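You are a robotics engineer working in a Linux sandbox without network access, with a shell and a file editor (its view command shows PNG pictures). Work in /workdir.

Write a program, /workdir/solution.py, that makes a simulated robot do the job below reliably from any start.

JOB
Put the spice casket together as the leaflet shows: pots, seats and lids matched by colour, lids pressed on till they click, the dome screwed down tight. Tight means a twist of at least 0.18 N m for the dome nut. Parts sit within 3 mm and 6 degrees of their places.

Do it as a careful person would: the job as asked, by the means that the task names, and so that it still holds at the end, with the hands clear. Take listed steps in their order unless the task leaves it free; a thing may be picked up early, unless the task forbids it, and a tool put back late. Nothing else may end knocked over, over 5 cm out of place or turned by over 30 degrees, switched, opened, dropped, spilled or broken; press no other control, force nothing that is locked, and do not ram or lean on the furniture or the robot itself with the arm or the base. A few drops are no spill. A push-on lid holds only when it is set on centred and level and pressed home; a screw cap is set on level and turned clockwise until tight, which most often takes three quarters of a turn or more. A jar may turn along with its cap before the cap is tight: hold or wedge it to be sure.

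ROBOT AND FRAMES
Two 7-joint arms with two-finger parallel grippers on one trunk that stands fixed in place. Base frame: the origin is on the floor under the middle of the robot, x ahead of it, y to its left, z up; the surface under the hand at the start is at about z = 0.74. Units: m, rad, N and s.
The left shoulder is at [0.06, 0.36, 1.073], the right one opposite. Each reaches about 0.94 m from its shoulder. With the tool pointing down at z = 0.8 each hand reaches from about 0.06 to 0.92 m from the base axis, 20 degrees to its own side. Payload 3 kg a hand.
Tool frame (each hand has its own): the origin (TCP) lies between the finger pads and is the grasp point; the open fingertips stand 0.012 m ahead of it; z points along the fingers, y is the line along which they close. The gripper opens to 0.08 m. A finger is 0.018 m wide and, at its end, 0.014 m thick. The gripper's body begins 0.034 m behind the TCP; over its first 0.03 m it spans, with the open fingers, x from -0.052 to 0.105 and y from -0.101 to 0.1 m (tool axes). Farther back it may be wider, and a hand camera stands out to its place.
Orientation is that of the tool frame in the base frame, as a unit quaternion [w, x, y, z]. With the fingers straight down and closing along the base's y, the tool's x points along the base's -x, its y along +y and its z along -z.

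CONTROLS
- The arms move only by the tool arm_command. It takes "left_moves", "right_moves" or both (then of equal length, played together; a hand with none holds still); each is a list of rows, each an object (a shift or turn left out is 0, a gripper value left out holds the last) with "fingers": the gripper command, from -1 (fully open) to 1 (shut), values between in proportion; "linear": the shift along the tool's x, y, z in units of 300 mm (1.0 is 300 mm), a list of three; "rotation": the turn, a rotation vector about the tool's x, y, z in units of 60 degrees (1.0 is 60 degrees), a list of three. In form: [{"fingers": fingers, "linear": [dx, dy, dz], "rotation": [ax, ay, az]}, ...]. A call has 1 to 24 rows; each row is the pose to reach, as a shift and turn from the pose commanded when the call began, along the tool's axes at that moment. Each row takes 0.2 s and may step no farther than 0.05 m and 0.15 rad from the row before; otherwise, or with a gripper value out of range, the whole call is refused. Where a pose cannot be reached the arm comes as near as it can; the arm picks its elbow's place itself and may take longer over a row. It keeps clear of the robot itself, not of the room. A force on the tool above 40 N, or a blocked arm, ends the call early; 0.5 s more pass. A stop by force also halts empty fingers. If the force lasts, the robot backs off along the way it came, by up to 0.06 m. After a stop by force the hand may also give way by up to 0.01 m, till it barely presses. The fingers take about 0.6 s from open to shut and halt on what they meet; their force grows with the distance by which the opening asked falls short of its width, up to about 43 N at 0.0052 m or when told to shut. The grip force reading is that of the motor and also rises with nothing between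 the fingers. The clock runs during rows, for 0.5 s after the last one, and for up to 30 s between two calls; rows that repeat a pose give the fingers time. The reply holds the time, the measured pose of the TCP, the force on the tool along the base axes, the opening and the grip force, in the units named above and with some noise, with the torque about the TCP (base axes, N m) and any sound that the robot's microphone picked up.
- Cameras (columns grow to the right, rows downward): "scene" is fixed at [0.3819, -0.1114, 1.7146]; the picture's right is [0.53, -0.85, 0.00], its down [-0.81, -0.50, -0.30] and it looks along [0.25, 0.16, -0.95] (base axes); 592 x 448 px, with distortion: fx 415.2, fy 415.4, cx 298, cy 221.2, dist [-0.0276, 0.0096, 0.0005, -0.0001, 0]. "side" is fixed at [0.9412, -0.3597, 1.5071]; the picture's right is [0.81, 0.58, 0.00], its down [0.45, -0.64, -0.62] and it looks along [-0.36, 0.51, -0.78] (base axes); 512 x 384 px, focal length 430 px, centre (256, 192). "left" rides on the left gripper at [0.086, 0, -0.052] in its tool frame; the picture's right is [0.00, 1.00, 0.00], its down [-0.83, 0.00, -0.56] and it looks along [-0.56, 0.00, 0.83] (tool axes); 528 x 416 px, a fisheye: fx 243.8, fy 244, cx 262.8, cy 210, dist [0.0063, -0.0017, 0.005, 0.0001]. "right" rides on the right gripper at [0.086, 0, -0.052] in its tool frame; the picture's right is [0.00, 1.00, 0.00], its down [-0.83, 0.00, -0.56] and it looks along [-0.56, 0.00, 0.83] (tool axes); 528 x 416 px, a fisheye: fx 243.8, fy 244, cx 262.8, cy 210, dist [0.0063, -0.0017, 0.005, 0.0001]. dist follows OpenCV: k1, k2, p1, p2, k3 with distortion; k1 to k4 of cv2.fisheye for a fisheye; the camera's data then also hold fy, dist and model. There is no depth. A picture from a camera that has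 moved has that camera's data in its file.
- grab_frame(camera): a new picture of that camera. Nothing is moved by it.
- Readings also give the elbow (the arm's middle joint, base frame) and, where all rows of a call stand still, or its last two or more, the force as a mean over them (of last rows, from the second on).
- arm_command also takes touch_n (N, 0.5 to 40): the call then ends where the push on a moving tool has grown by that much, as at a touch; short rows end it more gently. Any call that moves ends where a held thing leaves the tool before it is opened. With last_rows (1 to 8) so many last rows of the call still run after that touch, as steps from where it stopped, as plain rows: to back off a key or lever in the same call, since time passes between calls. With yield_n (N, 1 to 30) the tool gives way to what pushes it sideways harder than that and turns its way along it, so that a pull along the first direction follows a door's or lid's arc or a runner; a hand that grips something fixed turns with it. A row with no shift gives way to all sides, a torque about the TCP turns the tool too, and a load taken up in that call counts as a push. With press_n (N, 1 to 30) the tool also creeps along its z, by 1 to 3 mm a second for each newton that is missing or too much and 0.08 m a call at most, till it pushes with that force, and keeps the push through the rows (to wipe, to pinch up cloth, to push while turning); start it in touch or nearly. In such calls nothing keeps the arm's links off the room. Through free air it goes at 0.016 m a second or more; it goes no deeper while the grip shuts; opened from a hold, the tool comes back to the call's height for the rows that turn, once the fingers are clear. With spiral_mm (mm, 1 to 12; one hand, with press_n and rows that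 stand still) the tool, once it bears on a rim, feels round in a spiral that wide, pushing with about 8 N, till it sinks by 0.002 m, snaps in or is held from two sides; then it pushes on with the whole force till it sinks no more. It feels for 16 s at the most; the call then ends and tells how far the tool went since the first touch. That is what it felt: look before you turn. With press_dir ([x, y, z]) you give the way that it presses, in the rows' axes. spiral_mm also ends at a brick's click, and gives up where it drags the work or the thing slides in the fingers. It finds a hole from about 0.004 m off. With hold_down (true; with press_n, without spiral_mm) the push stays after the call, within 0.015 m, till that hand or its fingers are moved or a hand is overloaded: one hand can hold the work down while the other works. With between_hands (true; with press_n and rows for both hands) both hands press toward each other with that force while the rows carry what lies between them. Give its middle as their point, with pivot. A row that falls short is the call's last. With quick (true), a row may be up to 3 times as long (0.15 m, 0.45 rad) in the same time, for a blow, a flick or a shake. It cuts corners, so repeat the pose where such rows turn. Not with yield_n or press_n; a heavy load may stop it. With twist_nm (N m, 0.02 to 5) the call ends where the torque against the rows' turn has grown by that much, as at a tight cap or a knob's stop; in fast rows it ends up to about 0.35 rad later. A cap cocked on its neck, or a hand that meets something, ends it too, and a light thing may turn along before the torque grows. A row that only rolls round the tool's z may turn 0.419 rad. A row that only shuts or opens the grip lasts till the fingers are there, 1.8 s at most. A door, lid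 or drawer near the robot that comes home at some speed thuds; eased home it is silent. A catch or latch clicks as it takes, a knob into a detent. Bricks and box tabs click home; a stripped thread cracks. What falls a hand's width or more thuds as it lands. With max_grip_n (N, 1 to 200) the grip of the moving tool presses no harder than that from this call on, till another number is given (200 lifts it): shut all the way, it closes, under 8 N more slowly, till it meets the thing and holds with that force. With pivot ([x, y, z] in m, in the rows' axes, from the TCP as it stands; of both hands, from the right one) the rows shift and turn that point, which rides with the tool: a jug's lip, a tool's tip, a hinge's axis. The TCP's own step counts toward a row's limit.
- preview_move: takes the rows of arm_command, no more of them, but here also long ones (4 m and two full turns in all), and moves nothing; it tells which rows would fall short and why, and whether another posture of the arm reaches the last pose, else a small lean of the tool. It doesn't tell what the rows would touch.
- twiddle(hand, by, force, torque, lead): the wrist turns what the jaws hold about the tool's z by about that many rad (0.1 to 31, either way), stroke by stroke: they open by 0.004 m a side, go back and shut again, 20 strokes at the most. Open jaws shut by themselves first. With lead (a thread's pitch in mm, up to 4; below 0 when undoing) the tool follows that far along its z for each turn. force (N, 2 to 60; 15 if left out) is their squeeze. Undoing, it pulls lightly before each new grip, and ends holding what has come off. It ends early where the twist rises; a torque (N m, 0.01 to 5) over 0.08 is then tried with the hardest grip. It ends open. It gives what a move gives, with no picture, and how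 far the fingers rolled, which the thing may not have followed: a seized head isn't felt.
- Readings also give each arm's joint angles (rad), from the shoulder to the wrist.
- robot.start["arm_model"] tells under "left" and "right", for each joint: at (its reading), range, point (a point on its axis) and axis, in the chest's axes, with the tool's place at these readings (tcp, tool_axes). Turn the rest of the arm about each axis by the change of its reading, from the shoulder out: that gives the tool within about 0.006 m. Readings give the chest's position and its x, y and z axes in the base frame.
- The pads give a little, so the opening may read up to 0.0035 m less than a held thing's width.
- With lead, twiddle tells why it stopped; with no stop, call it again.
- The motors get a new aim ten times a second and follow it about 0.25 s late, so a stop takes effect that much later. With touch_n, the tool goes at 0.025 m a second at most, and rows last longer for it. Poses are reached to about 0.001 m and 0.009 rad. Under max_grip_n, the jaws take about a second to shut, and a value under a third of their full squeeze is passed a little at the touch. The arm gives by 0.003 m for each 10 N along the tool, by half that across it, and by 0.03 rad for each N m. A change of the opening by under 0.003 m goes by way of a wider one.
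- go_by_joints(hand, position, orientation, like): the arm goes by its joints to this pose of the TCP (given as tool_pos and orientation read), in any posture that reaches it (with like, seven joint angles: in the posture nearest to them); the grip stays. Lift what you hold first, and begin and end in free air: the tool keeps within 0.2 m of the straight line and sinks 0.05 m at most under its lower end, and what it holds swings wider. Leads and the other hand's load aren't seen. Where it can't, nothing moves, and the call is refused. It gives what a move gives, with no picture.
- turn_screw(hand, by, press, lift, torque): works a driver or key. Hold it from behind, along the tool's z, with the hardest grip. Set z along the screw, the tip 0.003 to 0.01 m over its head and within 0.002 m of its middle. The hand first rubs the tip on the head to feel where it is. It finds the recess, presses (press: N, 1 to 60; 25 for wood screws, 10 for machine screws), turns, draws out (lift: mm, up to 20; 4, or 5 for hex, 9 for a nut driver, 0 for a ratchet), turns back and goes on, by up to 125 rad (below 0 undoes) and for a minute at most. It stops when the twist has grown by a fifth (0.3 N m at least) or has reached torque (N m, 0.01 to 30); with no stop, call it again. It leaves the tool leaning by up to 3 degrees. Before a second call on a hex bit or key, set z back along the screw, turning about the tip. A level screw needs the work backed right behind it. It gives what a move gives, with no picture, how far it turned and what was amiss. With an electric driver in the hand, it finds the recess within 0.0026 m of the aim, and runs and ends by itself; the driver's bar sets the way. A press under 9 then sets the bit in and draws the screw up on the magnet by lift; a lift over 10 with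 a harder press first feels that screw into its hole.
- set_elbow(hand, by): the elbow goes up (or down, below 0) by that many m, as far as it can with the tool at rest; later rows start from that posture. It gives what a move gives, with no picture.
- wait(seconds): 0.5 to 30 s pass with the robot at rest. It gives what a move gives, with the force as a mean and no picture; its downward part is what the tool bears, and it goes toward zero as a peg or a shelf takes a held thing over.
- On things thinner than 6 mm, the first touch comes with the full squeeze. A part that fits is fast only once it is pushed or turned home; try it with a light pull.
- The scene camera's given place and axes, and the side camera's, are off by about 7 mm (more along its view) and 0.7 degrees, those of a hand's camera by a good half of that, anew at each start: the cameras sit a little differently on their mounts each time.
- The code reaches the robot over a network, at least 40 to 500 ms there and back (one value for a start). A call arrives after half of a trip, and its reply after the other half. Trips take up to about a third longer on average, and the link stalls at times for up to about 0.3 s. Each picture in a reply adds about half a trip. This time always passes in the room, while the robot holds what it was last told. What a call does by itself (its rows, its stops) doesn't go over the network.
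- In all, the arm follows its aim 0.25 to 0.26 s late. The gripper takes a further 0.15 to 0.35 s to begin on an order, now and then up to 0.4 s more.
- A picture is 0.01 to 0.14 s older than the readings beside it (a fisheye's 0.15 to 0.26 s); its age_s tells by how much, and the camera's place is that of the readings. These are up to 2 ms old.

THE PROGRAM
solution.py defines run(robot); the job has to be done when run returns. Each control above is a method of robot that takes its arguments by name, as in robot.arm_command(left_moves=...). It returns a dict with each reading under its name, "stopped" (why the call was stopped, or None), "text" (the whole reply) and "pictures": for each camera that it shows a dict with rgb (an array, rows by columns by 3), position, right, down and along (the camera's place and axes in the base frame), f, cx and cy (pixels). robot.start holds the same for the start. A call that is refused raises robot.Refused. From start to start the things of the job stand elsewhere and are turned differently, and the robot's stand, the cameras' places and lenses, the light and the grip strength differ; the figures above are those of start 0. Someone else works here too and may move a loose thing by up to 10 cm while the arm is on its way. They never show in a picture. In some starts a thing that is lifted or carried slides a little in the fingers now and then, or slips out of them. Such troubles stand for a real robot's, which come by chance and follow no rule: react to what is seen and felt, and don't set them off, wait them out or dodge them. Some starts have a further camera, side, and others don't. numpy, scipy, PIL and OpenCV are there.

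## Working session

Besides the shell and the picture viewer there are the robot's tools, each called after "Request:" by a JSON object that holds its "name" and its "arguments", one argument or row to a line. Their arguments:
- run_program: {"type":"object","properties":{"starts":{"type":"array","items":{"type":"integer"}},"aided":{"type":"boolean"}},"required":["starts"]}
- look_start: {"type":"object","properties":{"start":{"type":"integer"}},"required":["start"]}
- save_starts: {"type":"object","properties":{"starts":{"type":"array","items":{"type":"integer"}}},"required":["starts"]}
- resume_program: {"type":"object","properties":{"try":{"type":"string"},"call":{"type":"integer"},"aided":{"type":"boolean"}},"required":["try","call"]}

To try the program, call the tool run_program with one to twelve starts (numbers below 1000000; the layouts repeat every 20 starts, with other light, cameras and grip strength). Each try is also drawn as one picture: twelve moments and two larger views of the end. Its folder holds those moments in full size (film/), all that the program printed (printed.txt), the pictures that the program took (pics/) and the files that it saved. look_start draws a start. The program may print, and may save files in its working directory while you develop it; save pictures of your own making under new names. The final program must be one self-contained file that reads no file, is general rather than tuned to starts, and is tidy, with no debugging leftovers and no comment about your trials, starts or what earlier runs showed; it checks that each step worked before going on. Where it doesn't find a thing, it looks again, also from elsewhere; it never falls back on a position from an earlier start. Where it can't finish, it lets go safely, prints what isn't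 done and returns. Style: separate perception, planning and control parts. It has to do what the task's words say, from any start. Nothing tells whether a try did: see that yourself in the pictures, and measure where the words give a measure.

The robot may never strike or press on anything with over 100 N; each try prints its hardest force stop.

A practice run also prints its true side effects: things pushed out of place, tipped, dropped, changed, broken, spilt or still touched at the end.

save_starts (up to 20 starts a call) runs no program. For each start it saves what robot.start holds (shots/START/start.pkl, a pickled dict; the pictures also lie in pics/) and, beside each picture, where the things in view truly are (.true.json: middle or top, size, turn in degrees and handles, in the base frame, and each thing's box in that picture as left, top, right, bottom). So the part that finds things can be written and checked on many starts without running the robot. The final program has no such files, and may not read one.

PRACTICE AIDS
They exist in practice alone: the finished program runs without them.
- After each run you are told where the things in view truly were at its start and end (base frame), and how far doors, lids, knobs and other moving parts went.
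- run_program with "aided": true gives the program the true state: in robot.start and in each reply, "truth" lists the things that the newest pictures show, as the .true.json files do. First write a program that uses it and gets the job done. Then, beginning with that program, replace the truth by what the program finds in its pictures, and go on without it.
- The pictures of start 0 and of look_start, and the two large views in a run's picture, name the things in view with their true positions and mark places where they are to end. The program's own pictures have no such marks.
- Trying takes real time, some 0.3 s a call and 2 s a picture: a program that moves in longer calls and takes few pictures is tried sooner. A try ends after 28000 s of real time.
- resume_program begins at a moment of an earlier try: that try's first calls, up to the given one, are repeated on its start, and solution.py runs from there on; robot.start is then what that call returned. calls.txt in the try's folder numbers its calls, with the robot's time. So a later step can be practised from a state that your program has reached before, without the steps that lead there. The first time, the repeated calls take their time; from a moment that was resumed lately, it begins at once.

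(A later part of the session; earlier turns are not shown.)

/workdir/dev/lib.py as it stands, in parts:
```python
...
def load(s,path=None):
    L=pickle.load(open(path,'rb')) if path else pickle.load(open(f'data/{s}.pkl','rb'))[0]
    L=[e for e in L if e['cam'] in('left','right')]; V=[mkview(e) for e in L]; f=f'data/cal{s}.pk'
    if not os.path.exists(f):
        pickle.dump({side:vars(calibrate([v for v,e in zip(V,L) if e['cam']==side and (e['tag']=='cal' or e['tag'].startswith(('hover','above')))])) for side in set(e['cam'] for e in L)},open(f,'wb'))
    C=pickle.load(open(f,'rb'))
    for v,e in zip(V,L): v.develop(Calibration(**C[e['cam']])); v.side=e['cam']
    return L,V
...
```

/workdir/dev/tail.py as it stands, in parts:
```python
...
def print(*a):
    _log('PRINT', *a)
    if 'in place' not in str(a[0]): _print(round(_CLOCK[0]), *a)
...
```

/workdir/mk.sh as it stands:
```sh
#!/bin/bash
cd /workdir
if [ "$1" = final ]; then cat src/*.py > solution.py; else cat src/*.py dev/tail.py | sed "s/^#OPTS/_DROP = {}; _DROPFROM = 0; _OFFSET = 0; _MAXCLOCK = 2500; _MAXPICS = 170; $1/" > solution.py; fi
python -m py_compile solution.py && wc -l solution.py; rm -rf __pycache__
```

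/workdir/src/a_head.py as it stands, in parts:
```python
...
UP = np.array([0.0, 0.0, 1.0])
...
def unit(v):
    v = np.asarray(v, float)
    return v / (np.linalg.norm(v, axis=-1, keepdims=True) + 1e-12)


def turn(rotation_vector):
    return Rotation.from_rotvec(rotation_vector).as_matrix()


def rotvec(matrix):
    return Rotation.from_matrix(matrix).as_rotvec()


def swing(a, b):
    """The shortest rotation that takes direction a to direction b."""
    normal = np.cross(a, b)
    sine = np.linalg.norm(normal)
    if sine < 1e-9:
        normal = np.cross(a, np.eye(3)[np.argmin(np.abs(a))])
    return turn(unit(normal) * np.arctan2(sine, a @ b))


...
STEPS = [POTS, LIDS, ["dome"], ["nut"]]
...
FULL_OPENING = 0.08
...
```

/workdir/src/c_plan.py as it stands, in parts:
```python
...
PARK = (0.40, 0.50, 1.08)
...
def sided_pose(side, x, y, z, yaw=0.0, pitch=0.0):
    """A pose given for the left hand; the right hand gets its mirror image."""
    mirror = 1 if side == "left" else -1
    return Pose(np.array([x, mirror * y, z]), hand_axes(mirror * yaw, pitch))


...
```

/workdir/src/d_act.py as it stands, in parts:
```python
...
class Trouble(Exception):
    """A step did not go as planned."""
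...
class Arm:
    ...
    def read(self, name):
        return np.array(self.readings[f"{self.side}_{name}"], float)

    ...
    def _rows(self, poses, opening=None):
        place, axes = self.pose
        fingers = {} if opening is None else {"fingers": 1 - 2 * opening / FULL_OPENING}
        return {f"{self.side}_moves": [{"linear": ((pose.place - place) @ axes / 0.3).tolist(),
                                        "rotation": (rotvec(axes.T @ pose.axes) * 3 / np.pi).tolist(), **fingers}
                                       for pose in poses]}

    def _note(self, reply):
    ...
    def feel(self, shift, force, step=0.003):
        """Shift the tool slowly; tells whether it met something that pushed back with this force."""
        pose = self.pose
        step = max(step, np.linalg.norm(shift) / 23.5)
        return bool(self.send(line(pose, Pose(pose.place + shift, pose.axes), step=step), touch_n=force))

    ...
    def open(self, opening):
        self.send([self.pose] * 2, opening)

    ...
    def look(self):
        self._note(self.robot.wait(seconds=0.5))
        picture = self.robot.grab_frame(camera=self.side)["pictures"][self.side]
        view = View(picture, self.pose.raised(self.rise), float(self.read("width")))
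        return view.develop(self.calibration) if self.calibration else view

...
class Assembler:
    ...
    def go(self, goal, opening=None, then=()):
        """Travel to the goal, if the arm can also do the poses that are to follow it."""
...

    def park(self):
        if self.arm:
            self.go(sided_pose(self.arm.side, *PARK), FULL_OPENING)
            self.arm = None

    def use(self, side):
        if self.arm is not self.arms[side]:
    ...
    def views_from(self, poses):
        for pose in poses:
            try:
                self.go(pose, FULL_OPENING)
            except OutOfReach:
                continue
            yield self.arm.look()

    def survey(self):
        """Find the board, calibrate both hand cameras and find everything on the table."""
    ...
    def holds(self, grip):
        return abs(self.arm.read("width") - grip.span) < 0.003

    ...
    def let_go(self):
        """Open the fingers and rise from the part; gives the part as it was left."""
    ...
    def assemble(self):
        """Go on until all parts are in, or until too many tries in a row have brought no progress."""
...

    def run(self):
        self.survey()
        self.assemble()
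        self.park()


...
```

```bash
cd /workdir && awk '$1>85 && $1<175' runs/013_start66/log.txt | cut -c1-260; python - <<'E'
import pickle
s=pickle.load(open('shots/0/start.pkl','rb'))
print(s['arm_model']['right'])
E
```

```text
  86.3   #70 r 8r [ 52.1   6.8 -98.3] [  1  48 -17]  -> [ 618.2 -211.6  981.8] F [0.4, -0.7, 0.1] Tz 0.04 w 79.9 0.1 q [ 0.3 -0.7  0.8 -1.3] 
  87.5   #72 picture 16
  87.5 SEE dish [671.2  55.6 807. ] tilt 0.0 sup 0.87 | err [0.2 0.6 0. ] true tilt 0 (#72)
  87.5 SEE dome [619.8 242.6 796.5] tilt 0.0 sup 0.82 | err [-0.2  0.6  0.5] true tilt 0 (#72)
  87.5 SEE red pot [669.6 -81.4 771. ] tilt 0.0 sup 0.79 | err [0.6 0.6 0. ] true tilt 0 (#72)
  87.5 SEE green pot [ 489.1 -251.2  767.1] tilt 32.3 sup 0.86 | err [ 0.1 -0.2  0.1] true tilt 32 (#72)
  87.5 SEE blue pot [478.1  -8.9 764.7] tilt 19.1 sup 0.70 | err [ 0.1  0.1 -0.3] true tilt 18 (#72)
  87.5 SEE white pot [ 700.4 -155.3  771. ] tilt 0.0 sup 0.79 | err [0.4 0.7 0. ] true tilt 0 (#72)
  87.5 SEE red lid [ 475.2 -144.2  751.5] tilt 0.0 sup 0.90 | err [ 0.2 -0.2  0.5] true tilt 0 (#72)
  87.5 SEE green lid [560.5 -84.6 763.5] tilt 0.0 sup 0.82 | err [0.5 0.4 0.5] true tilt 0 (#72)
  87.5 SEE blue lid [ 669.7 -239.6  763.5] tilt 0.0 sup 0.64 | err [0.7 0.4 0.5] true tilt 0 (#72)
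  87.5 SEE white lid [ 563.4 -158.7  763.5] tilt 0.0 sup 0.65 | err [0.4 0.3 0.5] true tilt 0 (#72)
  87.5 SEE nut [443.3 -71.6 755. ] tilt 0.0 sup 0.91 | err [ 0.3  0.4 -0. ] true tilt 0 (#72)
  87.5 TAKE red pot right cost 1.1 direct True pitch -0.12 z [-1.   0.6 -9.9] cpu 29
 117.8   #74 r 24r [-127.3 -121.5   89. ] [-48  -7 149]  -> [673.6 -85.5 842.3] F [1.0, 0.5, -0.9] Tz -0.01 w 56.8 0.2 q [0.1 0.  0.9 0.9] 
 119.1   #76 picture 17
 119.1 SEE red pot [669.9 -81.5 771. ] tilt 0.0 sup 0.69 | err [0.9 0.5 0. ] true tilt 0 (#76)
 121.2   #77 r 3r [-1.5  1.9 26.9] [0 0 0]  -> [673.  -84.5 815. ] F [0.3, -0.6, 0.7] Tz -0.03 w 56.8 0.1 q [0.1 0.  0.8 0.9] 
 122.3   #78 r 2r [ 0.8  1.1 -0. ] [0 0 0]  -> [673.1 -83.3 816.2] F [-0.6, 0.1, 0.0] Tz -0.02 w 56.8 0.0 q [0.1 0.  0.8 0.9] 
 124.3   #79 r 6r [ 0.2 -0.  29.1] [0 0 0] {'touch_n': 5.0} -> [670.4 -80.8 787.2] F [-0.6, 0.3, 0.3] Tz 0.0 w 56.8 0.0 q [0.1 0.  0.8 0.9] 
 125.8   #80 r 2r [0. 0. 0.] [0 0 0] {'max_grip_n': 200.0} -> [670.  -81.1 786.8] F [-1.2, 0.5, 0.7] Tz 0.04 w 43.6 33.5 q [0.1 0.  0.8 0.9] 
 125.8   #81 preview_move right hand would fall short: row 18, 19, 20, 21, 22, 23, 24 (row 18: joint 7 at its end (1 is at the shoulder); short by 0.002 m and 1.414 rad; another posture of the arm reaches the last pose)
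 125.8   #82 preview_move right hand would fall short: row 19, 20, 21, 22, 23, 24 (row 19: joint 7 at its end (1 is at the shoulder); short by 0.001 m and 1.466 rad; another posture of the arm reaches the last pose)
 125.8   #83 preview_move right hand would fall short: row 17, 18, 19, 20, 21, 22, 23, 24 (row 17: joint 7 at its end (1 is at the shoulder); short by 0.002 m and 1.379 rad; another posture of the arm reaches the last pose)
 125.8   #84 preview_move right hand would fall short: row 16, 17, 18, 19, 20, 21, 22, 23 (row 16: joint 7 at its end (1 is at the shoulder); short by 0.001 m and 1.361 rad; another posture of the arm reaches the last pose)
 125.8 PRINT trouble: the red pot cannot be put in with this grip
 125.8 ASIDE
 131.5   #86 r 12r [293.8  65.9  23.3] [0 0 0]  -> [451.7 126.5 800.2] F [-0.1, 0.2, 0.1] Tz 0.01 w 43.6 33.2 q [ 0.2 -0.   0.6  1.4] 
 132.8   #88 picture 18
 132.8 GRIP red pot [451.8 126.3 784.2] tilt 0.3 sup 0.90 | err [ 0.8 -0.7  0.2] true tilt 0 (#88) moved [-0.  0.  0.] [ 0.  0. -0.] foot [-4.4  0.  34.2] pitch 6.9
 134.4   #89 r 2r [ 0.  -4.7 13.6] [0 0 0]  -> [446.6 122.5 786.5] F [-0.6, 0.2, -1.7] Tz 0.01 w 43.6 32.3 q [ 0.2 -0.   0.6  1.4] 
 135.6   #90 r 2r [-0.7  1.1 -0.1] [0 0 0]  -> [447.6 123.3 786.2] F [0.5, -0.1, -0.8] Tz 0.02 w 43.6 32.7 q [ 0.2 -0.   0.6  1.4] 
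 137.5   #91 r 9r [-3.2 -0.1 25.8] [0 0 0] {'touch_n': 4.0} -> [447.6 122.7 774.6] F [0.2, 0.6, -0.8] Tz -0.03 w 43.6 32.8 q [ 0.2 -0.   0.6  1.4] 
 138.9   #92 r 2r [0. 0. 0.] [0 0 0]  -> [447.6 122.6 774.5] F [0.3, -0.1, -0.5] Tz 0.02 w 56.6 0.1 q [ 0.2 -0.   0.6  1.4] 
 140.0   #93 r 2r [  3.7   0.1 -29.8] [0 0 0]  -> [446.5 121.6 804.2] F [0.0, 0.2, -0.4] Tz 0.02 w 56.6 0.2 q [0.2 0.  0.6 1.4] 
 141.3   #94 r 2r [  3.1   0.1 -24.8] [0 0 0]  -> [447.9 122.8 829.6] F [-1.2, 0.3, -0.7] Tz 0.02 w 56.6 0.1 q [0.2 0.  0.7 1.4] 
 142.5   #96 picture 19
 142.5 SEE red pot [448.2 123.  759. ] tilt 0.0 sup 0.93 | err [ 1.2 -0.   0. ] true tilt 0 (#96)
 142.5 TAKE white pot right cost 1.1 direct True pitch -0.12 z [-1.2 -0.2 -9.9] cpu 33
 148.2   #98 r 10r [-358.8 -110.1  -57.4] [  5   0 -37]  -> [ 705.9 -152.6  842.7] F [-1.2, -0.4, -0.3] Tz -0.06 w 56.6 0.1 q [ 0.2 -0.1  1.   0.2] 
 149.4   #100 picture 20
 149.4 SEE white pot [ 700.9 -155.3  771. ] tilt 0.0 sup 0.72 | err [0.9 0.7 0. ] true tilt 0 (#100)
 151.4   #101 r 3r [-1.1 -2.  27.9] [0 0 0]  -> [ 704.3 -154.5  816.1] F [0.7, 0.3, -0.9] Tz 0.01 w 56.6 0.0 q [ 0.2 -0.1  0.9  0.2] 
 153.4   #102 r 6r [ 0.  -0.3 29. ] [0 0 0] {'touch_n': 5.0} -> [ 699.9 -158.   787.2] F [-0.3, 0.2, -0.2] Tz 0.0 w 56.6 0.1 q [ 0.2 -0.1  0.9  0.2] 
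 155.5   #103 r 2r [0. 0. 0.] [0 0 0] {'max_grip_n': 200.0} -> [ 699.9 -157.7  787.5] F [0.3, -0.4, 0.1] Tz 0.02 w 43.1 33.2 q [ 0.2 -0.1  0.9  0.2] 
 159.7   #105 r 22r [  34.7  270.7 -115.2] [  13    0 -109]  -> [667.2  -6.3 921.9] F [-1.0, 1.6, 0.2] Tz -0.01 w 0.0 25.1 q [ 0.4 -0.3  1.1 -0.5] heard: thud
 159.7 PRINT trouble: the right arm was stopped: stopped in row 15 (right hand): the held thing left the tool; the commanded pose is now the measured one
 161.1   #107 picture 21
 161.1 SEE white pot [683.9 -68.5 771. ] tilt 0.0 sup 0.87 | err [ 0.9  0.5 -0. ] true tilt 0 (#107)
 161.1 TAKE white pot right cost 1.1 direct True pitch -0.12 z [-1.2 -0.  -9.9] cpu 36
 167.2   #109 r 11r [ 42.5 -41.7  84. ] [-7  3 69]  -> [691.1 -67.9 842.6] F [0.9, 0.8, 0.0] Tz 0.01 w 56.8 0.0 q [ 0.2 -0.1  1.   0.5] 
 168.4   #111 picture 22
 168.4 SEE white pot [ 632.4 -139.5  771. ] tilt 0.0 sup 0.70 | err [ 0.4  0.5 -0. ] true tilt 0 (#111)
 168.4 TAKE white pot right cost 1.1 direct True pitch -0.12 z [ 1.  -0.6 -9.9] cpu 38
{'at': [0.17715, -0.36704, 0.13212, 2.43613, 0.05393, 1.07041, 0.27437], 'range': [[-2.86234, 2.86234], [-1.72788, 1.72788], [-2.86234, 2.86234], [0.10472, 3.03687], [-2.86234, 2.86234], [-0.57596, 3.12414], [-3.64774, 2.07694]], 'point': [[0.06, -0.36, 0.0], [0.06, -0.36, 0.0], [-0.0516, -0.38, 0.2949], [0.0216, -0.3558, 0.3243], [0.3827, -0.2495, 0.2123], [0.3827, -0.2495, 0.2123], [0.4674, -0.2256, 0.1053]], 'axis': [[0.0, 0.0, 1.0], [-0.1761, 0.9844, 0.0], [-0.3533, -0.0632, 0.9334], [-0.2957, 0.9541, -0.0473], [0.8445, 0.2379, -0.4799], [-0.2712, 0.9625, 0.0], [-0.0002, -0.0001, -1.0]], 'slides': [False, False, False, False, False, False, False], 'tcp': [0.4674, -0.2256, 0.0053], 'tool_axes': [[-1.0, -0.0004, 0.0002], [-0.0004, 1.0, -0.0001], [-0.0002, -0.0001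, -1.0]]}
```

```bash
cd /workdir && python - <<'E'
import re
p='src/a_head.py'; s=open(p).read()
s=s.replace('''def swing(a, b):''','''def unwound(matrices):
    """Rotation vectors for a path of rotations; they go on growing past half a turn."""
    quats = Rotation.from_matrix(matrices).as_quat(canonical=True)
    quats[1:] *= np.cumprod(np.sign((quats[1:] * quats[:-1]).sum(1)))[:, None]
    return unit(quats[:, :3]) * 2 * np.arctan2(np.linalg.norm(quats[:, :3], axis=1), quats[:, 3])[:, None]


def swing(a, b):''',1)
open(p,'w').write(s)
p='src/d_act.py'; s=open(p).read()
s=s.replace('''        return {f"{self.side}_moves": [{"linear": ((pose.place - place) @ axes / 0.3).tolist(),
                                        "rotation": (rotvec(axes.T @ pose.axes) * 3 / np.pi).tolist(), **fingers}
                                       for pose in poses]}
''','''        shifts = (np.array([pose.place for pose in poses]) - place) @ axes / 0.3
        turns = unwound(axes.T @ np.array([pose.axes for pose in poses])) / np.radians(60)
        return {f"{self.side}_moves": [{"linear": shift, "rotation": rotation, **fingers}
                                       for shift, rotation in zip(shifts.tolist(), turns.tolist())]}
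''')
s=s.replace('''        if self.arm:
            self.go(sided_pose(self.arm.side, *PARK), FULL_OPENING)
            self.arm = None
''','''        if self.arm:
            if not any(self.visit(sided_pose(self.arm.side, *PARK, yaw)) for yaw in (0, 1.5, -1.5)):
                raise Trouble(f"the {self.arm.side} arm finds no way back")
            self.arm = None
''')
s=s.replace('''    def park(self):
''','''    def visit(self, goal):
        """Take the open hand to the goal; tells whether it is within reach."""
        try:
            self.go(goal, FULL_OPENING)
        except OutOfReach:
            return False
        return True

    def park(self):
''')
s=s.replace('''        for pose in poses:
            try:
                self.go(pose, FULL_OPENING)
            except OutOfReach:
                continue
            yield self.arm.look()
''','''        return (self.arm.look() for pose in poses if self.visit(pose))
''')
s=s.replace('''    def run(self):
        self.survey()
        self.assemble()
        self.park()
''','''    def empty_hand(self):
        """Put down what is still held: on a free spot if that works, else on whatever lies below."""
        if self.grip and self.holds(self.grip):
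            self.attempt(self.set_aside)
        if self.grip and self.holds(self.grip):
            any(self.arm.feel(-UP * 0.06, 4) for _ in range(5))
            self.let_go()
        self.grip = None

    def attempt(self, step):
        try:
            step()
        except (Trouble, self.refusal) as trouble:
            print(f"trouble: {trouble}")

    def run(self):
        self.attempt(self.survey)
        if self.planner:
            self.assemble()
        self.attempt(self.empty_hand)
        self.attempt(self.park)
        undone = [name for step in STEPS for name in step if not self.scene or name not in self.scene.fitted]
        print("not done: " + ", ".join(undone) if undone else "the casket is assembled")
''')
open(p,'w').write(s)
E
./mk.sh "_OFFSET=0.002" && python - <<'E'
exec(open('/workdir/dev/lib.py').read())
R=np.array([turn([0.05*i,0,0])@turn(UP*0.5*i) for i in range(12)])
u=unwound(R); print(u); print(np.abs(turn(u)-R).max()); print(unwound(np.eye(3)[None]))
E
```

```text
1745 solution.py
[[ 0.    0.    0.  ]
 [ 0.05 -0.01  0.5 ]
 [ 0.09 -0.05  1.  ]
 [ 0.12 -0.11  1.5 ]
 [ 0.13 -0.2   1.99]
 [ 0.1  -0.31  2.48]
 [ 0.03 -0.45  2.97]
 [-0.11 -0.61  3.44]
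 [-0.36 -0.79  3.89]
 [-0.79 -0.98  4.28]
 [-1.55 -1.16  4.52]
 [-2.93 -1.21  4.29]]
9.002021350568157e-12
[[0. 0. 0.]]
```

Request:
{"name": "run_program", "arguments": {
  "starts": [53,62,63,64,65,66],
  "aided": true
}}

```text
start 53: the program ran to its end; ended at 528 s after 360 calls; force stops 0; side effects: none; picture: runs/014_start53/film.png
truly, at the start (base frame, m): casket dish middle [0.62, 0.155, 0.807], turned -90.0 degrees; red spice pot middle [0.7, 0.02, 0.771], turned -90.0 degrees; green spice pot middle [0.507, -0.16, 0.771], turned 19.0 degrees; blue spice pot middle [0.474, -0.04, 0.759], turned -58.0 degrees; white spice pot middle [0.7, -0.056, 0.771], turned -90.0 degrees; engraved dome middle [0.62, 0.342, 0.796], turned -90.0 degrees; red pot lid middle [0.54, -0.056, 0.763], turned -90.0 degrees; green pot lid middle [0.62, 0.02, 0.763], turned -90.0 degrees; blue pot lid middle [0.654, -0.155, 0.763], turned -40.0 degrees; white pot lid middle [0.62, -0.056, 0.763], turned -90.0 degrees; dome nut middle [0.754, -0.133, 0.755], turned -95.0 degrees; tumbler middle [0.606, -0.232, 0.769], turned -90.0 degrees; tumbler middle [0.606, -0.313, 0.769], turned -90.0 degrees; tumbler middle [0.525, -0.232, 0.769], turned -90.0 degrees; tumbler middle [0.525, -0.313, 0.769], turned -90.0 degrees; tumbler middle [0.606, -0.394, 0.769], turned -90.0 degrees
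truly, at the end (base frame, m): casket dish middle [0.617, 0.156, 0.807], turned -91.0 degrees; red spice pot middle [0.644, 0.127, 0.776], turned -132.0 degrees; green spice pot middle [0.646, 0.184, 0.776], turned -80.0 degrees; blue spice pot middle [0.59, 0.184, 0.776], turned 99.0 degrees; white spice pot middle [0.589, 0.129, 0.776], turned -76.0 degrees; engraved dome middle [0.62, 0.342, 0.796], turned -90.0 degrees; red pot lid middle [0.54, -0.056, 0.763], turned -90.0 degrees; green pot lid middle [0.62, 0.02, 0.763], turned -90.0 degrees; blue pot lid middle [0.654, -0.155, 0.763], turned -40.0 degrees; white pot lid middle [0.62, -0.056, 0.763], turned -90.0 degrees; dome nut middle [0.754, -0.133, 0.755], turned -95.0 degrees; brown carton left wall middle [0.415, -0.54, 0.748], turned to 2.0 degrees (shut 90.0, open 0.0); brown carton left bottom flap middle [0.338, -0.54, 0.748], turned to 0.0 degrees (shut 90.0, open 0.0); brown carton middle [0.415, -0.57, 0.742], turned -90.0 degrees; brown carton left top flap middle [0.493, -0.54, 0.748], turned to 0.0 degrees (shut 90.0, open 0.0); brown carton front bottom flap middle [0.334, -0.57, 0.742], turned to 0.0 degrees (shut 90.0, open 0.0)
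truly, parts that move: brown carton left wall turns from 90 (shut) to 0 (open) degrees: 2 at the start, 2 to 2 on the way, 2 at the end; brown carton left bottom flap turns from 90 (shut) to 0 (open) degrees: 0 at the start, 0 to 0 on the way, 0 at the end; brown carton left top flap turns from 90 (shut) to 0 (open) degrees: 0 at the start, 0 to 0 on the way, 0 at the end; brown carton front bottom flap turns from 90 (shut) to 0 (open) degrees: 0 at the start, 0 to 0 on the way, 0 at the end; brown carton front top flap turns from 90 (shut) to 0 (open) degrees: 0 at the start, 0 to 0 on the way, 0 at the end
250 trouble: the red pot is not in its place
418 stuck: not found: red pot
515 stuck: not found: red pot
528 not done: red pot, red lid, green lid, blue lid, white lid, dome, nut
fitted 3 clock 527.9 cpu 127

start 62: the program ran to its end; ended at 893 s after 403 calls; force stops 13, the hardest at 50 N; side effects: none; picture: runs/014_start62/film.png
truly, at the start (base frame, m): casket dish middle [0.586, 0.242, 0.807], turned -3.0 degrees; red spice pot middle [0.737, 0.162, 0.771], turned 140.0 degrees; green spice pot middle [0.57, -0.034, 0.771], turned -113.0 degrees; blue spice pot middle [0.508, 0.105, 0.759], turned 139.0 degrees; white spice pot middle [0.77, 0.033, 0.771], turned -147.0 degrees; engraved dome middle [0.67, 0.442, 0.796], turned -90.0 degrees; red pot lid middle [0.497, 0.035, 0.751], turned 178.0 degrees; green pot lid middle [0.67, 0.12, 0.763], turned -90.0 degrees; blue pot lid middle [0.713, -0.033, 0.763], turned -88.0 degrees; white pot lid middle [0.67, 0.044, 0.763], turned -90.0 degrees; dome nut middle [0.756, -0.097, 0.755], turned -71.0 degrees; tumbler middle [0.575, -0.213, 0.769], turned -90.0 degrees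; tumbler middle [0.575, -0.132, 0.769], turned -90.0 degrees; tumbler middle [0.656, -0.213, 0.769], turned -90.0 degrees; tumbler middle [0.656, -0.132, 0.769], turned -90.0 degrees; tumbler middle [0.575, -0.294, 0.769], turned -90.0 degrees
truly, at the end (base frame, m): casket dish middle [0.617, 0.255, 0.807], turned -2.0 degrees; red spice pot middle [0.646, 0.283, 0.776], turned 151.0 degrees; green spice pot middle [0.589, 0.285, 0.776], turned 132.0 degrees; blue spice pot middle [0.587, 0.228, 0.776], turned -8.0 degrees; white spice pot middle [0.644, 0.226, 0.776], turned 4.0 degrees; engraved dome middle [0.616, 0.254, 0.807], turned -91.0 degrees; red pot lid middle [0.646, 0.283, 0.801], turned -161.0 degrees; green pot lid middle [0.589, 0.285, 0.801], turned -77.0 degrees; blue pot lid middle [0.587, 0.228, 0.801], turned -120.0 degrees; white pot lid middle [0.644, 0.226, 0.801], turned 34.0 degrees; dome nut middle [0.617, 0.255, 0.867], turned -94.0 degrees; brown carton left bottom flap middle [0.388, -0.44, 0.748], turned to 0.0 degrees (shut 90.0, open 0.0); brown carton front bottom flap middle [0.384, -0.47, 0.742], turned to 0.0 degrees (shut 90.0, open 0.0); brown carton left wall middle [0.465, -0.44, 0.748], turned to 2.0 degrees (shut 90.0, open 0.0); brown carton middle [0.465, -0.47, 0.742], turned -90.0 degrees; brown carton back bottom flap middle [0.384, -0.61, 0.751], turned to 0.0 degrees (shut 90.0, open 0.0)
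truly, parts that move: brown carton left bottom flap turns from 90 (shut) to 0 (open) degrees: 0 at the start, 0 to 0 on the way, 0 at the end; brown carton front bottom flap turns from 90 (shut) to 0 (open) degrees: 0 at the start, 0 to 0 on the way, 0 at the end; brown carton left wall turns from 90 (shut) to 0 (open) degrees: 2 at the start, 2 to 2 on the way, 2 at the end; brown carton back bottom flap turns from 90 (shut) to 0 (open) degrees: 0 at the start, 0 to 0 on the way, 0 at the end
 from after the stop); the commanded pose is now the measured one
861 trouble: the left arm was stopped: stopped in row 2 (left hand): the force on the tool passed its limit at 40 N (the readings are from after the stop); the commanded pose is now the measured one
863 trouble: the left arm was stopped: stopped in row 2 (left hand): the force on the tool passed its limit at 40 N (the readings are from after the stop); the commanded pose is now the measured one
865 trouble: the left arm was stopped: stopped in row 2 (left hand): the force on the tool passed its limit at 40 N (the readings are from after the stop); the commanded pose is now the measured one
867 trouble: the left arm was stopped: stopped in row 2 (left hand): the force on the tool passed its limit at 40 N (the readings are from after the stop); the commanded pose is now the measured one
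869 trouble: the left arm was stopped: stopped in row 2 (left hand): the force on the tool passed its limit at 40 N (the readings are from after the stop); the commanded pose is now the measured one
871 trouble: the left arm was stopped: stopped in row 2 (left hand): the force on the tool passed its limit at 48 N (the readings are from after the stop); the commanded pose is now the measured one
873 trouble: the left arm was stopped: stopped in row 2 (left hand): the force on the tool passed its limit at 46 N (the readings are from after the stop); the commanded pose is now the measured one
875 trouble: the left arm was stopped: stopped in row 2 (left hand): the force on the tool passed its limit at 40 N (the readings are from after the stop); the commanded pose is now the measured one
877 trouble: the left arm was stopped: stopped in row 2 (left hand): the force on the tool passed its limit at 40 N (the readings are from after the stop); the commanded pose is now the measured one
879 trouble: the left arm was stopped: stopped in row 2 (left hand): the force on the tool passed its limit at 50 N (the readings are from after the stop); the commanded pose is now the measured one
881 trouble: the left arm was stopped: stopped in row 2 (left hand): the force on the tool passed its limit at 40 N (the readings are from after the stop); the commanded pose is now the measured one
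884 trouble: the left arm was stopped: stopped in row 2 (left hand): the force on the tool passed its limit at 48 N (the readings are from after the stop); the commanded pose is now the measured one
892 not done: nut
fitted 9 clock 892.3 cpu 68

start 63: the program ran to its end; ended at 695 s after 445 calls; force stops 0; side effects: none; picture: runs/014_start63/film.png
truly, at the start (base frame, m): casket dish middle [0.62, 0.055, 0.807], turned -90.0 degrees; red spice pot middle [0.72, -0.083, 0.771], turned 13.0 degrees; green spice pot middle [0.474, -0.236, 0.759], turned 104.0 degrees; blue spice pot middle [0.461, -0.131, 0.759], turned -96.0 degrees; white spice pot middle [0.7, -0.156, 0.771], turned -90.0 degrees; engraved dome middle [0.62, 0.242, 0.796], turned -90.0 degrees; red pot lid middle [0.596, -0.216, 0.763], turned 89.0 degrees; green pot lid middle [0.62, -0.08, 0.763], turned -90.0 degrees; blue pot lid middle [0.677, -0.264, 0.763], turned -4.0 degrees; white pot lid middle [0.62, -0.156, 0.763], turned -90.0 degrees; dome nut middle [0.769, -0.215, 0.755], turned 85.0 degrees; tumbler middle [0.525, -0.413, 0.769], turned -90.0 degrees; tumbler middle [0.525, -0.332, 0.769], turned -90.0 degrees; tumbler middle [0.606, -0.413, 0.769], turned -90.0 degrees; tumbler middle [0.606, -0.332, 0.769], turned -90.0 degrees; tumbler middle [0.525, -0.494, 0.769], turned -90.0 degrees
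truly, at the end (base frame, m): casket dish middle [0.617, 0.055, 0.807], turned -91.0 degrees; red spice pot middle [0.645, 0.026, 0.776], turned -49.0 degrees; green spice pot middle [0.646, 0.083, 0.776], turned -34.0 degrees; blue spice pot middle [0.589, 0.083, 0.776], turned 31.0 degrees; white spice pot middle [0.589, 0.027, 0.776], turned -43.0 degrees; engraved dome middle [0.618, 0.055, 0.807], turned -76.0 degrees; red pot lid middle [0.645, 0.026, 0.801], turned 102.0 degrees; green pot lid middle [0.646, 0.083, 0.801], turned -90.0 degrees; blue pot lid middle [0.589, 0.083, 0.801], turned 129.0 degrees; white pot lid middle [0.589, 0.027, 0.801], turned -126.0 degrees; dome nut middle [0.769, -0.215, 0.755], turned 85.0 degrees; tumbler middle [0.525, -0.494, 0.769], turned -90.0 degrees; tumbler middle [0.525, -0.413, 0.769], turned -90.0 degrees; brown carton left wall middle [0.415, -0.64, 0.748], turned to 2.0 degrees (shut 90.0, open 0.0); brown carton left bottom flap middle [0.338, -0.64, 0.748], turned to 0.0 degrees (shut 90.0, open 0.0); brown carton left top flap middle [0.493, -0.64, 0.748], turned to 0.0 degrees (shut 90.0, open 0.0)
truly, parts that move: brown carton left wall turns from 90 (shut) to 0 (open) degrees: 2 at the start, 2 to 2 on the way, 2 at the end; brown carton left bottom flap turns from 90 (shut) to 0 (open) degrees: 0 at the start, 0 to 0 on the way, 0 at the end; brown carton left top flap turns from 90 (shut) to 0 (open) degrees: 0 at the start, 0 to 0 on the way, 0 at the end
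417 trouble: the dome is not in its place
541 stuck: not found: dish
678 stuck: not found: dish
695 not done: dome, nut
fitted 8 clock 695.4 cpu 188

start 64: the program ran to its end; ended at 828 s after 487 calls; force stops 0; side effects: none; picture: runs/014_start64/film.png
truly, at the start (base frame, m): casket dish middle [0.62, 0.105, 0.807], turned -90.0 degrees; red spice pot middle [0.7, -0.03, 0.771], turned -90.0 degrees; green spice pot middle [0.502, -0.212, 0.771], turned 15.0 degrees; blue spice pot middle [0.477, 0.055, 0.764], turned -96.0 degrees; white spice pot middle [0.7, -0.106, 0.771], turned -90.0 degrees; engraved dome middle [0.62, 0.292, 0.796], turned -90.0 degrees; red pot lid middle [0.508, -0.107, 0.763], turned 18.0 degrees; green pot lid middle [0.546, -0.02, 0.763], turned -109.0 degrees; blue pot lid middle [0.73, -0.172, 0.763], turned 30.0 degrees; white pot lid middle [0.62, -0.106, 0.763], turned -90.0 degrees; dome nut middle [0.661, -0.242, 0.755], turned -79.0 degrees; tumbler middle [0.525, -0.363, 0.769], turned -90.0 degrees; tumbler middle [0.606, -0.363, 0.769], turned -90.0 degrees; tumbler middle [0.525, -0.282, 0.769], turned -90.0 degrees; tumbler middle [0.606, -0.282, 0.769], turned -90.0 degrees; tumbler middle [0.525, -0.444, 0.769], turned -90.0 degrees
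truly, at the end (base frame, m): casket dish middle [0.618, 0.103, 0.807], turned -97.0 degrees; red spice pot middle [0.643, 0.071, 0.776], turned -133.0 degrees; green spice pot middle [0.436, 0.04, 0.759], turned -126.0 degrees; blue spice pot middle [0.595, 0.134, 0.776], turned 29.0 degrees; white spice pot middle [0.586, 0.078, 0.776], turned 154.0 degrees; engraved dome middle [0.62, 0.292, 0.796], turned -90.0 degrees; red pot lid middle [0.508, -0.107, 0.763], turned 18.0 degrees; green pot lid middle [0.546, -0.02, 0.763], turned -109.0 degrees; blue pot lid middle [0.73, -0.172, 0.763], turned 30.0 degrees; white pot lid middle [0.62, -0.106, 0.763], turned -90.0 degrees; dome nut middle [0.661, -0.242, 0.755], turned -79.0 degrees; tumbler middle [0.525, -0.444, 0.769], turned -90.0 degrees; brown carton left wall middle [0.415, -0.59, 0.748], turned to 2.0 degrees (shut 90.0, open 0.0); brown carton left bottom flap middle [0.338, -0.59, 0.748], turned to 0.0 degrees (shut 90.0, open 0.0); brown carton left top flap middle [0.493, -0.59, 0.748], turned to 0.0 degrees (shut 90.0, open 0.0); brown carton middle [0.415, -0.62, 0.742], turned -90.0 degrees
truly, parts that move: brown carton left wall turns from 90 (shut) to 0 (open) degrees: 2 at the start, 2 to 2 on the way, 2 at the end; brown carton left bottom flap turns from 90 (shut) to 0 (open) degrees: 0 at the start, 0 to 0 on the way, 0 at the end; brown carton left top flap turns from 90 (shut) to 0 (open) degrees: 0 at the start, 0 to 0 on the way, 0 at the end
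140 trouble: the right arm was stopped: stopped in row 7 (right hand): the held thing left the tool; the commanded pose is now the measured one
242 trouble: the red pot is not in its place
342 trouble: the fingers did not close on the red pot
374 trouble: the right arm fell short
378 trouble: the right arm fell short
442 trouble: the left arm fell short
516 trouble: the left arm fell short
573 trouble: the left arm was stopped: stopped in row 8 (left hand): the held thing left the tool; the commanded pose is now the measured one
688 stuck: not found: red pot
818 stuck: not found: red pot
828 not done: red pot, green pot, red lid, green lid, blue lid, white lid, dome, nut
fitted 2 clock 827.5 cpu 162

start 65: the program ran to its end; ended at 570 s after 377 calls; force stops 0; side effects: none; picture: runs/014_start65/film.png
truly, at the start (base frame, m): casket dish middle [0.621, 0.143, 0.807], turned -89.0 degrees; red spice pot middle [0.704, 0.01, 0.771], turned -89.0 degrees; green spice pot middle [0.444, -0.1, 0.759], turned 151.0 degrees; blue spice pot middle [0.493, 0.007, 0.767], turned 31.0 degrees; white spice pot middle [0.716, -0.087, 0.771], turned 76.0 degrees; engraved dome middle [0.617, 0.33, 0.796], turned -89.0 degrees; red pot lid middle [0.517, -0.066, 0.763], turned -179.0 degrees; green pot lid middle [0.624, 0.008, 0.763], turned -89.0 degrees; blue pot lid middle [0.644, -0.137, 0.763], turned 58.0 degrees; white pot lid middle [0.626, -0.068, 0.763], turned -89.0 degrees; dome nut middle [0.786, -0.124, 0.755], turned -115.0 degrees; tumbler middle [0.606, -0.232, 0.769], turned -90.0 degrees; tumbler middle [0.606, -0.313, 0.769], turned -90.0 degrees; blue work board middle [0.622, 0.118, 0.746], turned -89.0 degrees; tumbler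 middle [0.525, -0.232, 0.769], turned -90.0 degrees; tumbler middle [0.525, -0.313, 0.769], turned -90.0 degrees
truly, at the end (base frame, m): casket dish middle [0.612, 0.151, 0.807], turned -93.0 degrees; red spice pot middle [0.638, 0.121, 0.776], turned -152.0 degrees; green spice pot middle [0.642, 0.177, 0.776], turned -12.0 degrees; blue spice pot middle [0.586, 0.181, 0.776], turned 82.0 degrees; white spice pot middle [0.583, 0.125, 0.776], turned -115.0 degrees; engraved dome middle [0.617, 0.33, 0.796], turned -89.0 degrees; red pot lid middle [0.517, -0.066, 0.763], turned -179.0 degrees; green pot lid middle [0.624, 0.008, 0.763], turned -89.0 degrees; blue pot lid middle [0.644, -0.137, 0.763], turned 58.0 degrees; white pot lid middle [0.626, -0.068, 0.763], turned -89.0 degrees; dome nut middle [0.786, -0.124, 0.755], turned -115.0 degrees; brown carton left wall middle [0.415, -0.54, 0.748], turned to 2.0 degrees (shut 90.0, open 0.0); brown carton left bottom flap middle [0.338, -0.54, 0.748], turned to 0.0 degrees (shut 90.0, open 0.0); brown carton middle [0.415, -0.57, 0.742], turned -90.0 degrees; brown carton left top flap middle [0.493, -0.54, 0.748], turned to 0.0 degrees (shut 90.0, open 0.0); brown carton front bottom flap middle [0.334, -0.57, 0.742], turned to 0.0 degrees (shut 90.0, open 0.0)
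truly, parts that move: brown carton left wall turns from 90 (shut) to 0 (open) degrees: 2 at the start, 2 to 2 on the way, 2 at the end; brown carton left bottom flap turns from 90 (shut) to 0 (open) degrees: 0 at the start, 0 to 0 on the way, 0 at the end; brown carton left top flap turns from 90 (shut) to 0 (open) degrees: 0 at the start, 0 to 0 on the way, 0 at the end; brown carton front bottom flap turns from 90 (shut) to 0 (open) degrees: 0 at the start, 0 to 0 on the way, 0 at the end
272 trouble: the right arm was stopped: stopped in row 8 (right hand): the held thing left the tool; the commanded pose is now the measured one
363 trouble: the blue pot is not in its place
459 stuck: not found: blue pot
559 stuck: not found: blue pot
570 not done: blue pot, red lid, green lid, blue lid, white lid, dome, nut
fitted 3 clock 569.5 cpu 117

start 66: the program ran to its end; ended at 489 s after 298 calls; force stops 0; side effects: none; picture: runs/014_start66/film.png
truly, at the start (base frame, m): casket dish middle [0.671, 0.055, 0.807], turned 178.0 degrees; red spice pot middle [0.669, -0.082, 0.771], turned 88.0 degrees; green spice pot middle [0.489, -0.251, 0.767], turned -53.0 degrees; blue spice pot middle [0.478, -0.009, 0.765], turned -29.0 degrees; white spice pot middle [0.7, -0.156, 0.771], turned -90.0 degrees; engraved dome middle [0.62, 0.242, 0.796], turned -90.0 degrees; red pot lid middle [0.475, -0.144, 0.751], turned -99.0 degrees; green pot lid middle [0.56, -0.085, 0.763], turned 178.0 degrees; blue pot lid middle [0.669, -0.24, 0.763], turned -149.0 degrees; white pot lid middle [0.563, -0.159, 0.763], turned 162.0 degrees; dome nut middle [0.443, -0.072, 0.755], turned -29.0 degrees; tumbler middle [0.525, -0.332, 0.769], turned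 -90.0 degrees; tumbler middle [0.606, -0.332, 0.769], turned -90.0 degrees; tumbler middle [0.525, -0.413, 0.769], turned -90.0 degrees; tumbler middle [0.606, -0.413, 0.769], turned -90.0 degrees; tumbler middle [0.525, -0.494, 0.769], turned -90.0 degrees
truly, at the end (base frame, m): casket dish middle [0.662, 0.055, 0.807], turned 177.0 degrees; red spice pot middle [0.633, 0.028, 0.776], turned -39.0 degrees; green spice pot middle [0.489, -0.251, 0.767], turned -53.0 degrees; blue spice pot middle [0.691, 0.082, 0.776], turned 27.0 degrees; white spice pot middle [0.636, 0.085, 0.776], turned 27.0 degrees; engraved dome middle [0.62, 0.242, 0.796], turned -90.0 degrees; red pot lid middle [0.475, -0.144, 0.751], turned -99.0 degrees; green pot lid middle [0.56, -0.085, 0.763], turned 178.0 degrees; blue pot lid middle [0.669, -0.24, 0.763], turned -149.0 degrees; white pot lid middle [0.563, -0.159, 0.763], turned 162.0 degrees; dome nut middle [0.443, -0.072, 0.755], turned -29.0 degrees; tumbler middle [0.525, -0.494, 0.769], turned -90.0 degrees; tumbler middle [0.525, -0.413, 0.769], turned -90.0 degrees; brown carton left wall middle [0.415, -0.64, 0.748], turned to 2.0 degrees (shut 90.0, open 0.0); brown carton left bottom flap middle [0.338, -0.64, 0.748], turned to 0.0 degrees (shut 90.0, open 0.0); brown carton left top flap middle [0.493, -0.64, 0.748], turned to 0.0 degrees (shut 90.0, open 0.0)
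truly, parts that move: brown carton left wall turns from 90 (shut) to 0 (open) degrees: 2 at the start, 2 to 2 on the way, 2 at the end; brown carton left bottom flap turns from 90 (shut) to 0 (open) degrees: 0 at the start, 0 to 0 on the way, 0 at the end; brown carton left top flap turns from 90 (shut) to 0 (open) degrees: 0 at the start, 0 to 0 on the way, 0 at the end
263 trouble: the blue pot is not in its place
367 stuck: not found: blue pot
480 stuck: not found: blue pot
489 not done: green pot, blue pot, red lid, green lid, blue lid, white lid, dome, nut
fitted 2 clock 488.9 cpu 93
```

```bash
cd /workdir && for s in 53 63 64 65 66; do echo == $s; grep -E "FITTED|not in its" runs/014_start$s/log.txt | cut -c1-170 | grep -B3 "not in its"; done; echo; grep -h FITTED runs/014_start*/log.txt | awk '{for(i=1;i<=NF;i++) if($i=="sup") print $4=="pot"||$4=="lid"?$4:$3, $(i+1)}' | sort | awk '{a[$1]=a[$1]" "$2} END{for(k in a) print k, a[k]}'
```

```text
== 53
 213.1 FITTED white pot [592. 127. 776.] tilt 0.0 sup 0.70 | err [ 0. -0.  0.] true tilt 0 (#145) off home [ 0.3  0.4 -0. ]
 245.9 FITTED red pot [647.6 127.  776. ] tilt 0.0 sup 0.11 | err [ 3.6  0.  -0. ] true tilt 0 (#167) off home [-1.   0.3 -0. ]
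 250.5 FITTED red pot [645.4 126.8 776. ] tilt 0.0 sup 0.35 | err [ 1.4 -0.2 -0. ] true tilt 0 (#171) off home [-3.2  0.1 -0. ]
 250.5 PRINT trouble: the red pot is not in its place
== 63
 369.6 FITTED blue lid [592.8  83.2 800.5] tilt 0.0 sup 0.67 | err [-0.2  0.2 -0.5] true tilt 0 (#272) off home [ 0.4 -0.4 -0. ]
 413.2 FITTED dome [617.8  55.7 807. ] tilt 0.0 sup 0.86 | err [-0.2  0.7  0. ] true tilt 0 (#304) off home [-3.  -0.2  0. ]
 417.4 FITTED dome [618.1  54.7 807. ] tilt 0.0 sup 0.66 | err [ 0.1 -0.3  0. ] true tilt 0 (#308) off home [-2.6 -1.2 -0. ]
 417.4 PRINT trouble: the dome is not in its place
== 64
 196.2 FITTED blue pot [592.2 133.2 776. ] tilt 0.0 sup 0.34 | err [-0.8 -2.8  0. ] true tilt 0 (#114) off home [ 1.4 -0.4 -0. ]
 236.1 FITTED red pot [643.3  73.7 776. ] tilt 0.0 sup 0.46 | err [0.3 0.7 0. ] true tilt 0 (#138) off home [-1.5 -2.6  0. ]
 241.6 FITTED red pot [642.4  73.3 776. ] tilt 0.0 sup 0.68 | err [-0.6  0.3 -0. ] true tilt 0 (#142) off home [-2.5 -3.  -0. ]
 241.6 PRINT trouble: the red pot is not in its place
== 65
 250.4 FITTED red pot [643.3 121.9 776. ] tilt 0.0 sup 0.37 | err [ 0.3 -1.1 -0. ] true tilt 0 (#160) off home [-1.2  1.3 -0. ]
 358.0 FITTED blue pot [589.5 181.4 776. ] tilt 0.0 sup 0.20 | err [3.5 0.4 0. ] true tilt 0 (#234) off home [-0.6 -1.  -0. ]
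 362.7 FITTED blue pot [586.6 181.7 776. ] tilt 0.0 sup 0.58 | err [0.6 0.7 0. ] true tilt 0 (#238) off home [-3.5 -0.7 -0. ]
 362.7 PRINT trouble: the blue pot is not in its place
== 66
 195.5 FITTED white pot [643.5  86.1 776. ] tilt 0.0 sup 0.37 | err [-0.5  1.1  0. ] true tilt 0 (#121) off home [-0.8  1.1  0. ]
 257.7 FITTED blue pot [700.5  82.7 776. ] tilt 0.0 sup 0.05 | err [9.5 0.7 0. ] true tilt 0 (#155) off home [-0. -0. -0.]
 262.9 FITTED blue pot [700.4  82.4 776. ] tilt 0.0 sup 0.12 | err [9.4 0.4 0. ] true tilt 0 (#159) off home [-0.1 -0.3  0. ]
 262.9 PRINT trouble: the blue pot is not in its place

lid  0.67 0.68 0.69 0.69 0.71 0.71 0.75 0.81
pot  0.05 0.11 0.12 0.20 0.31 0.32 0.34 0.35 0.37 0.37 0.38 0.41 0.44 0.45 0.46 0.47 0.52 0.54 0.57 0.57 0.58 0.61 0.64 0.68 0.68 0.70 0.73 0.74 0.74 0.76 0.77 0.78 0.78 0.81
dome  0.66 0.79 0.86
```

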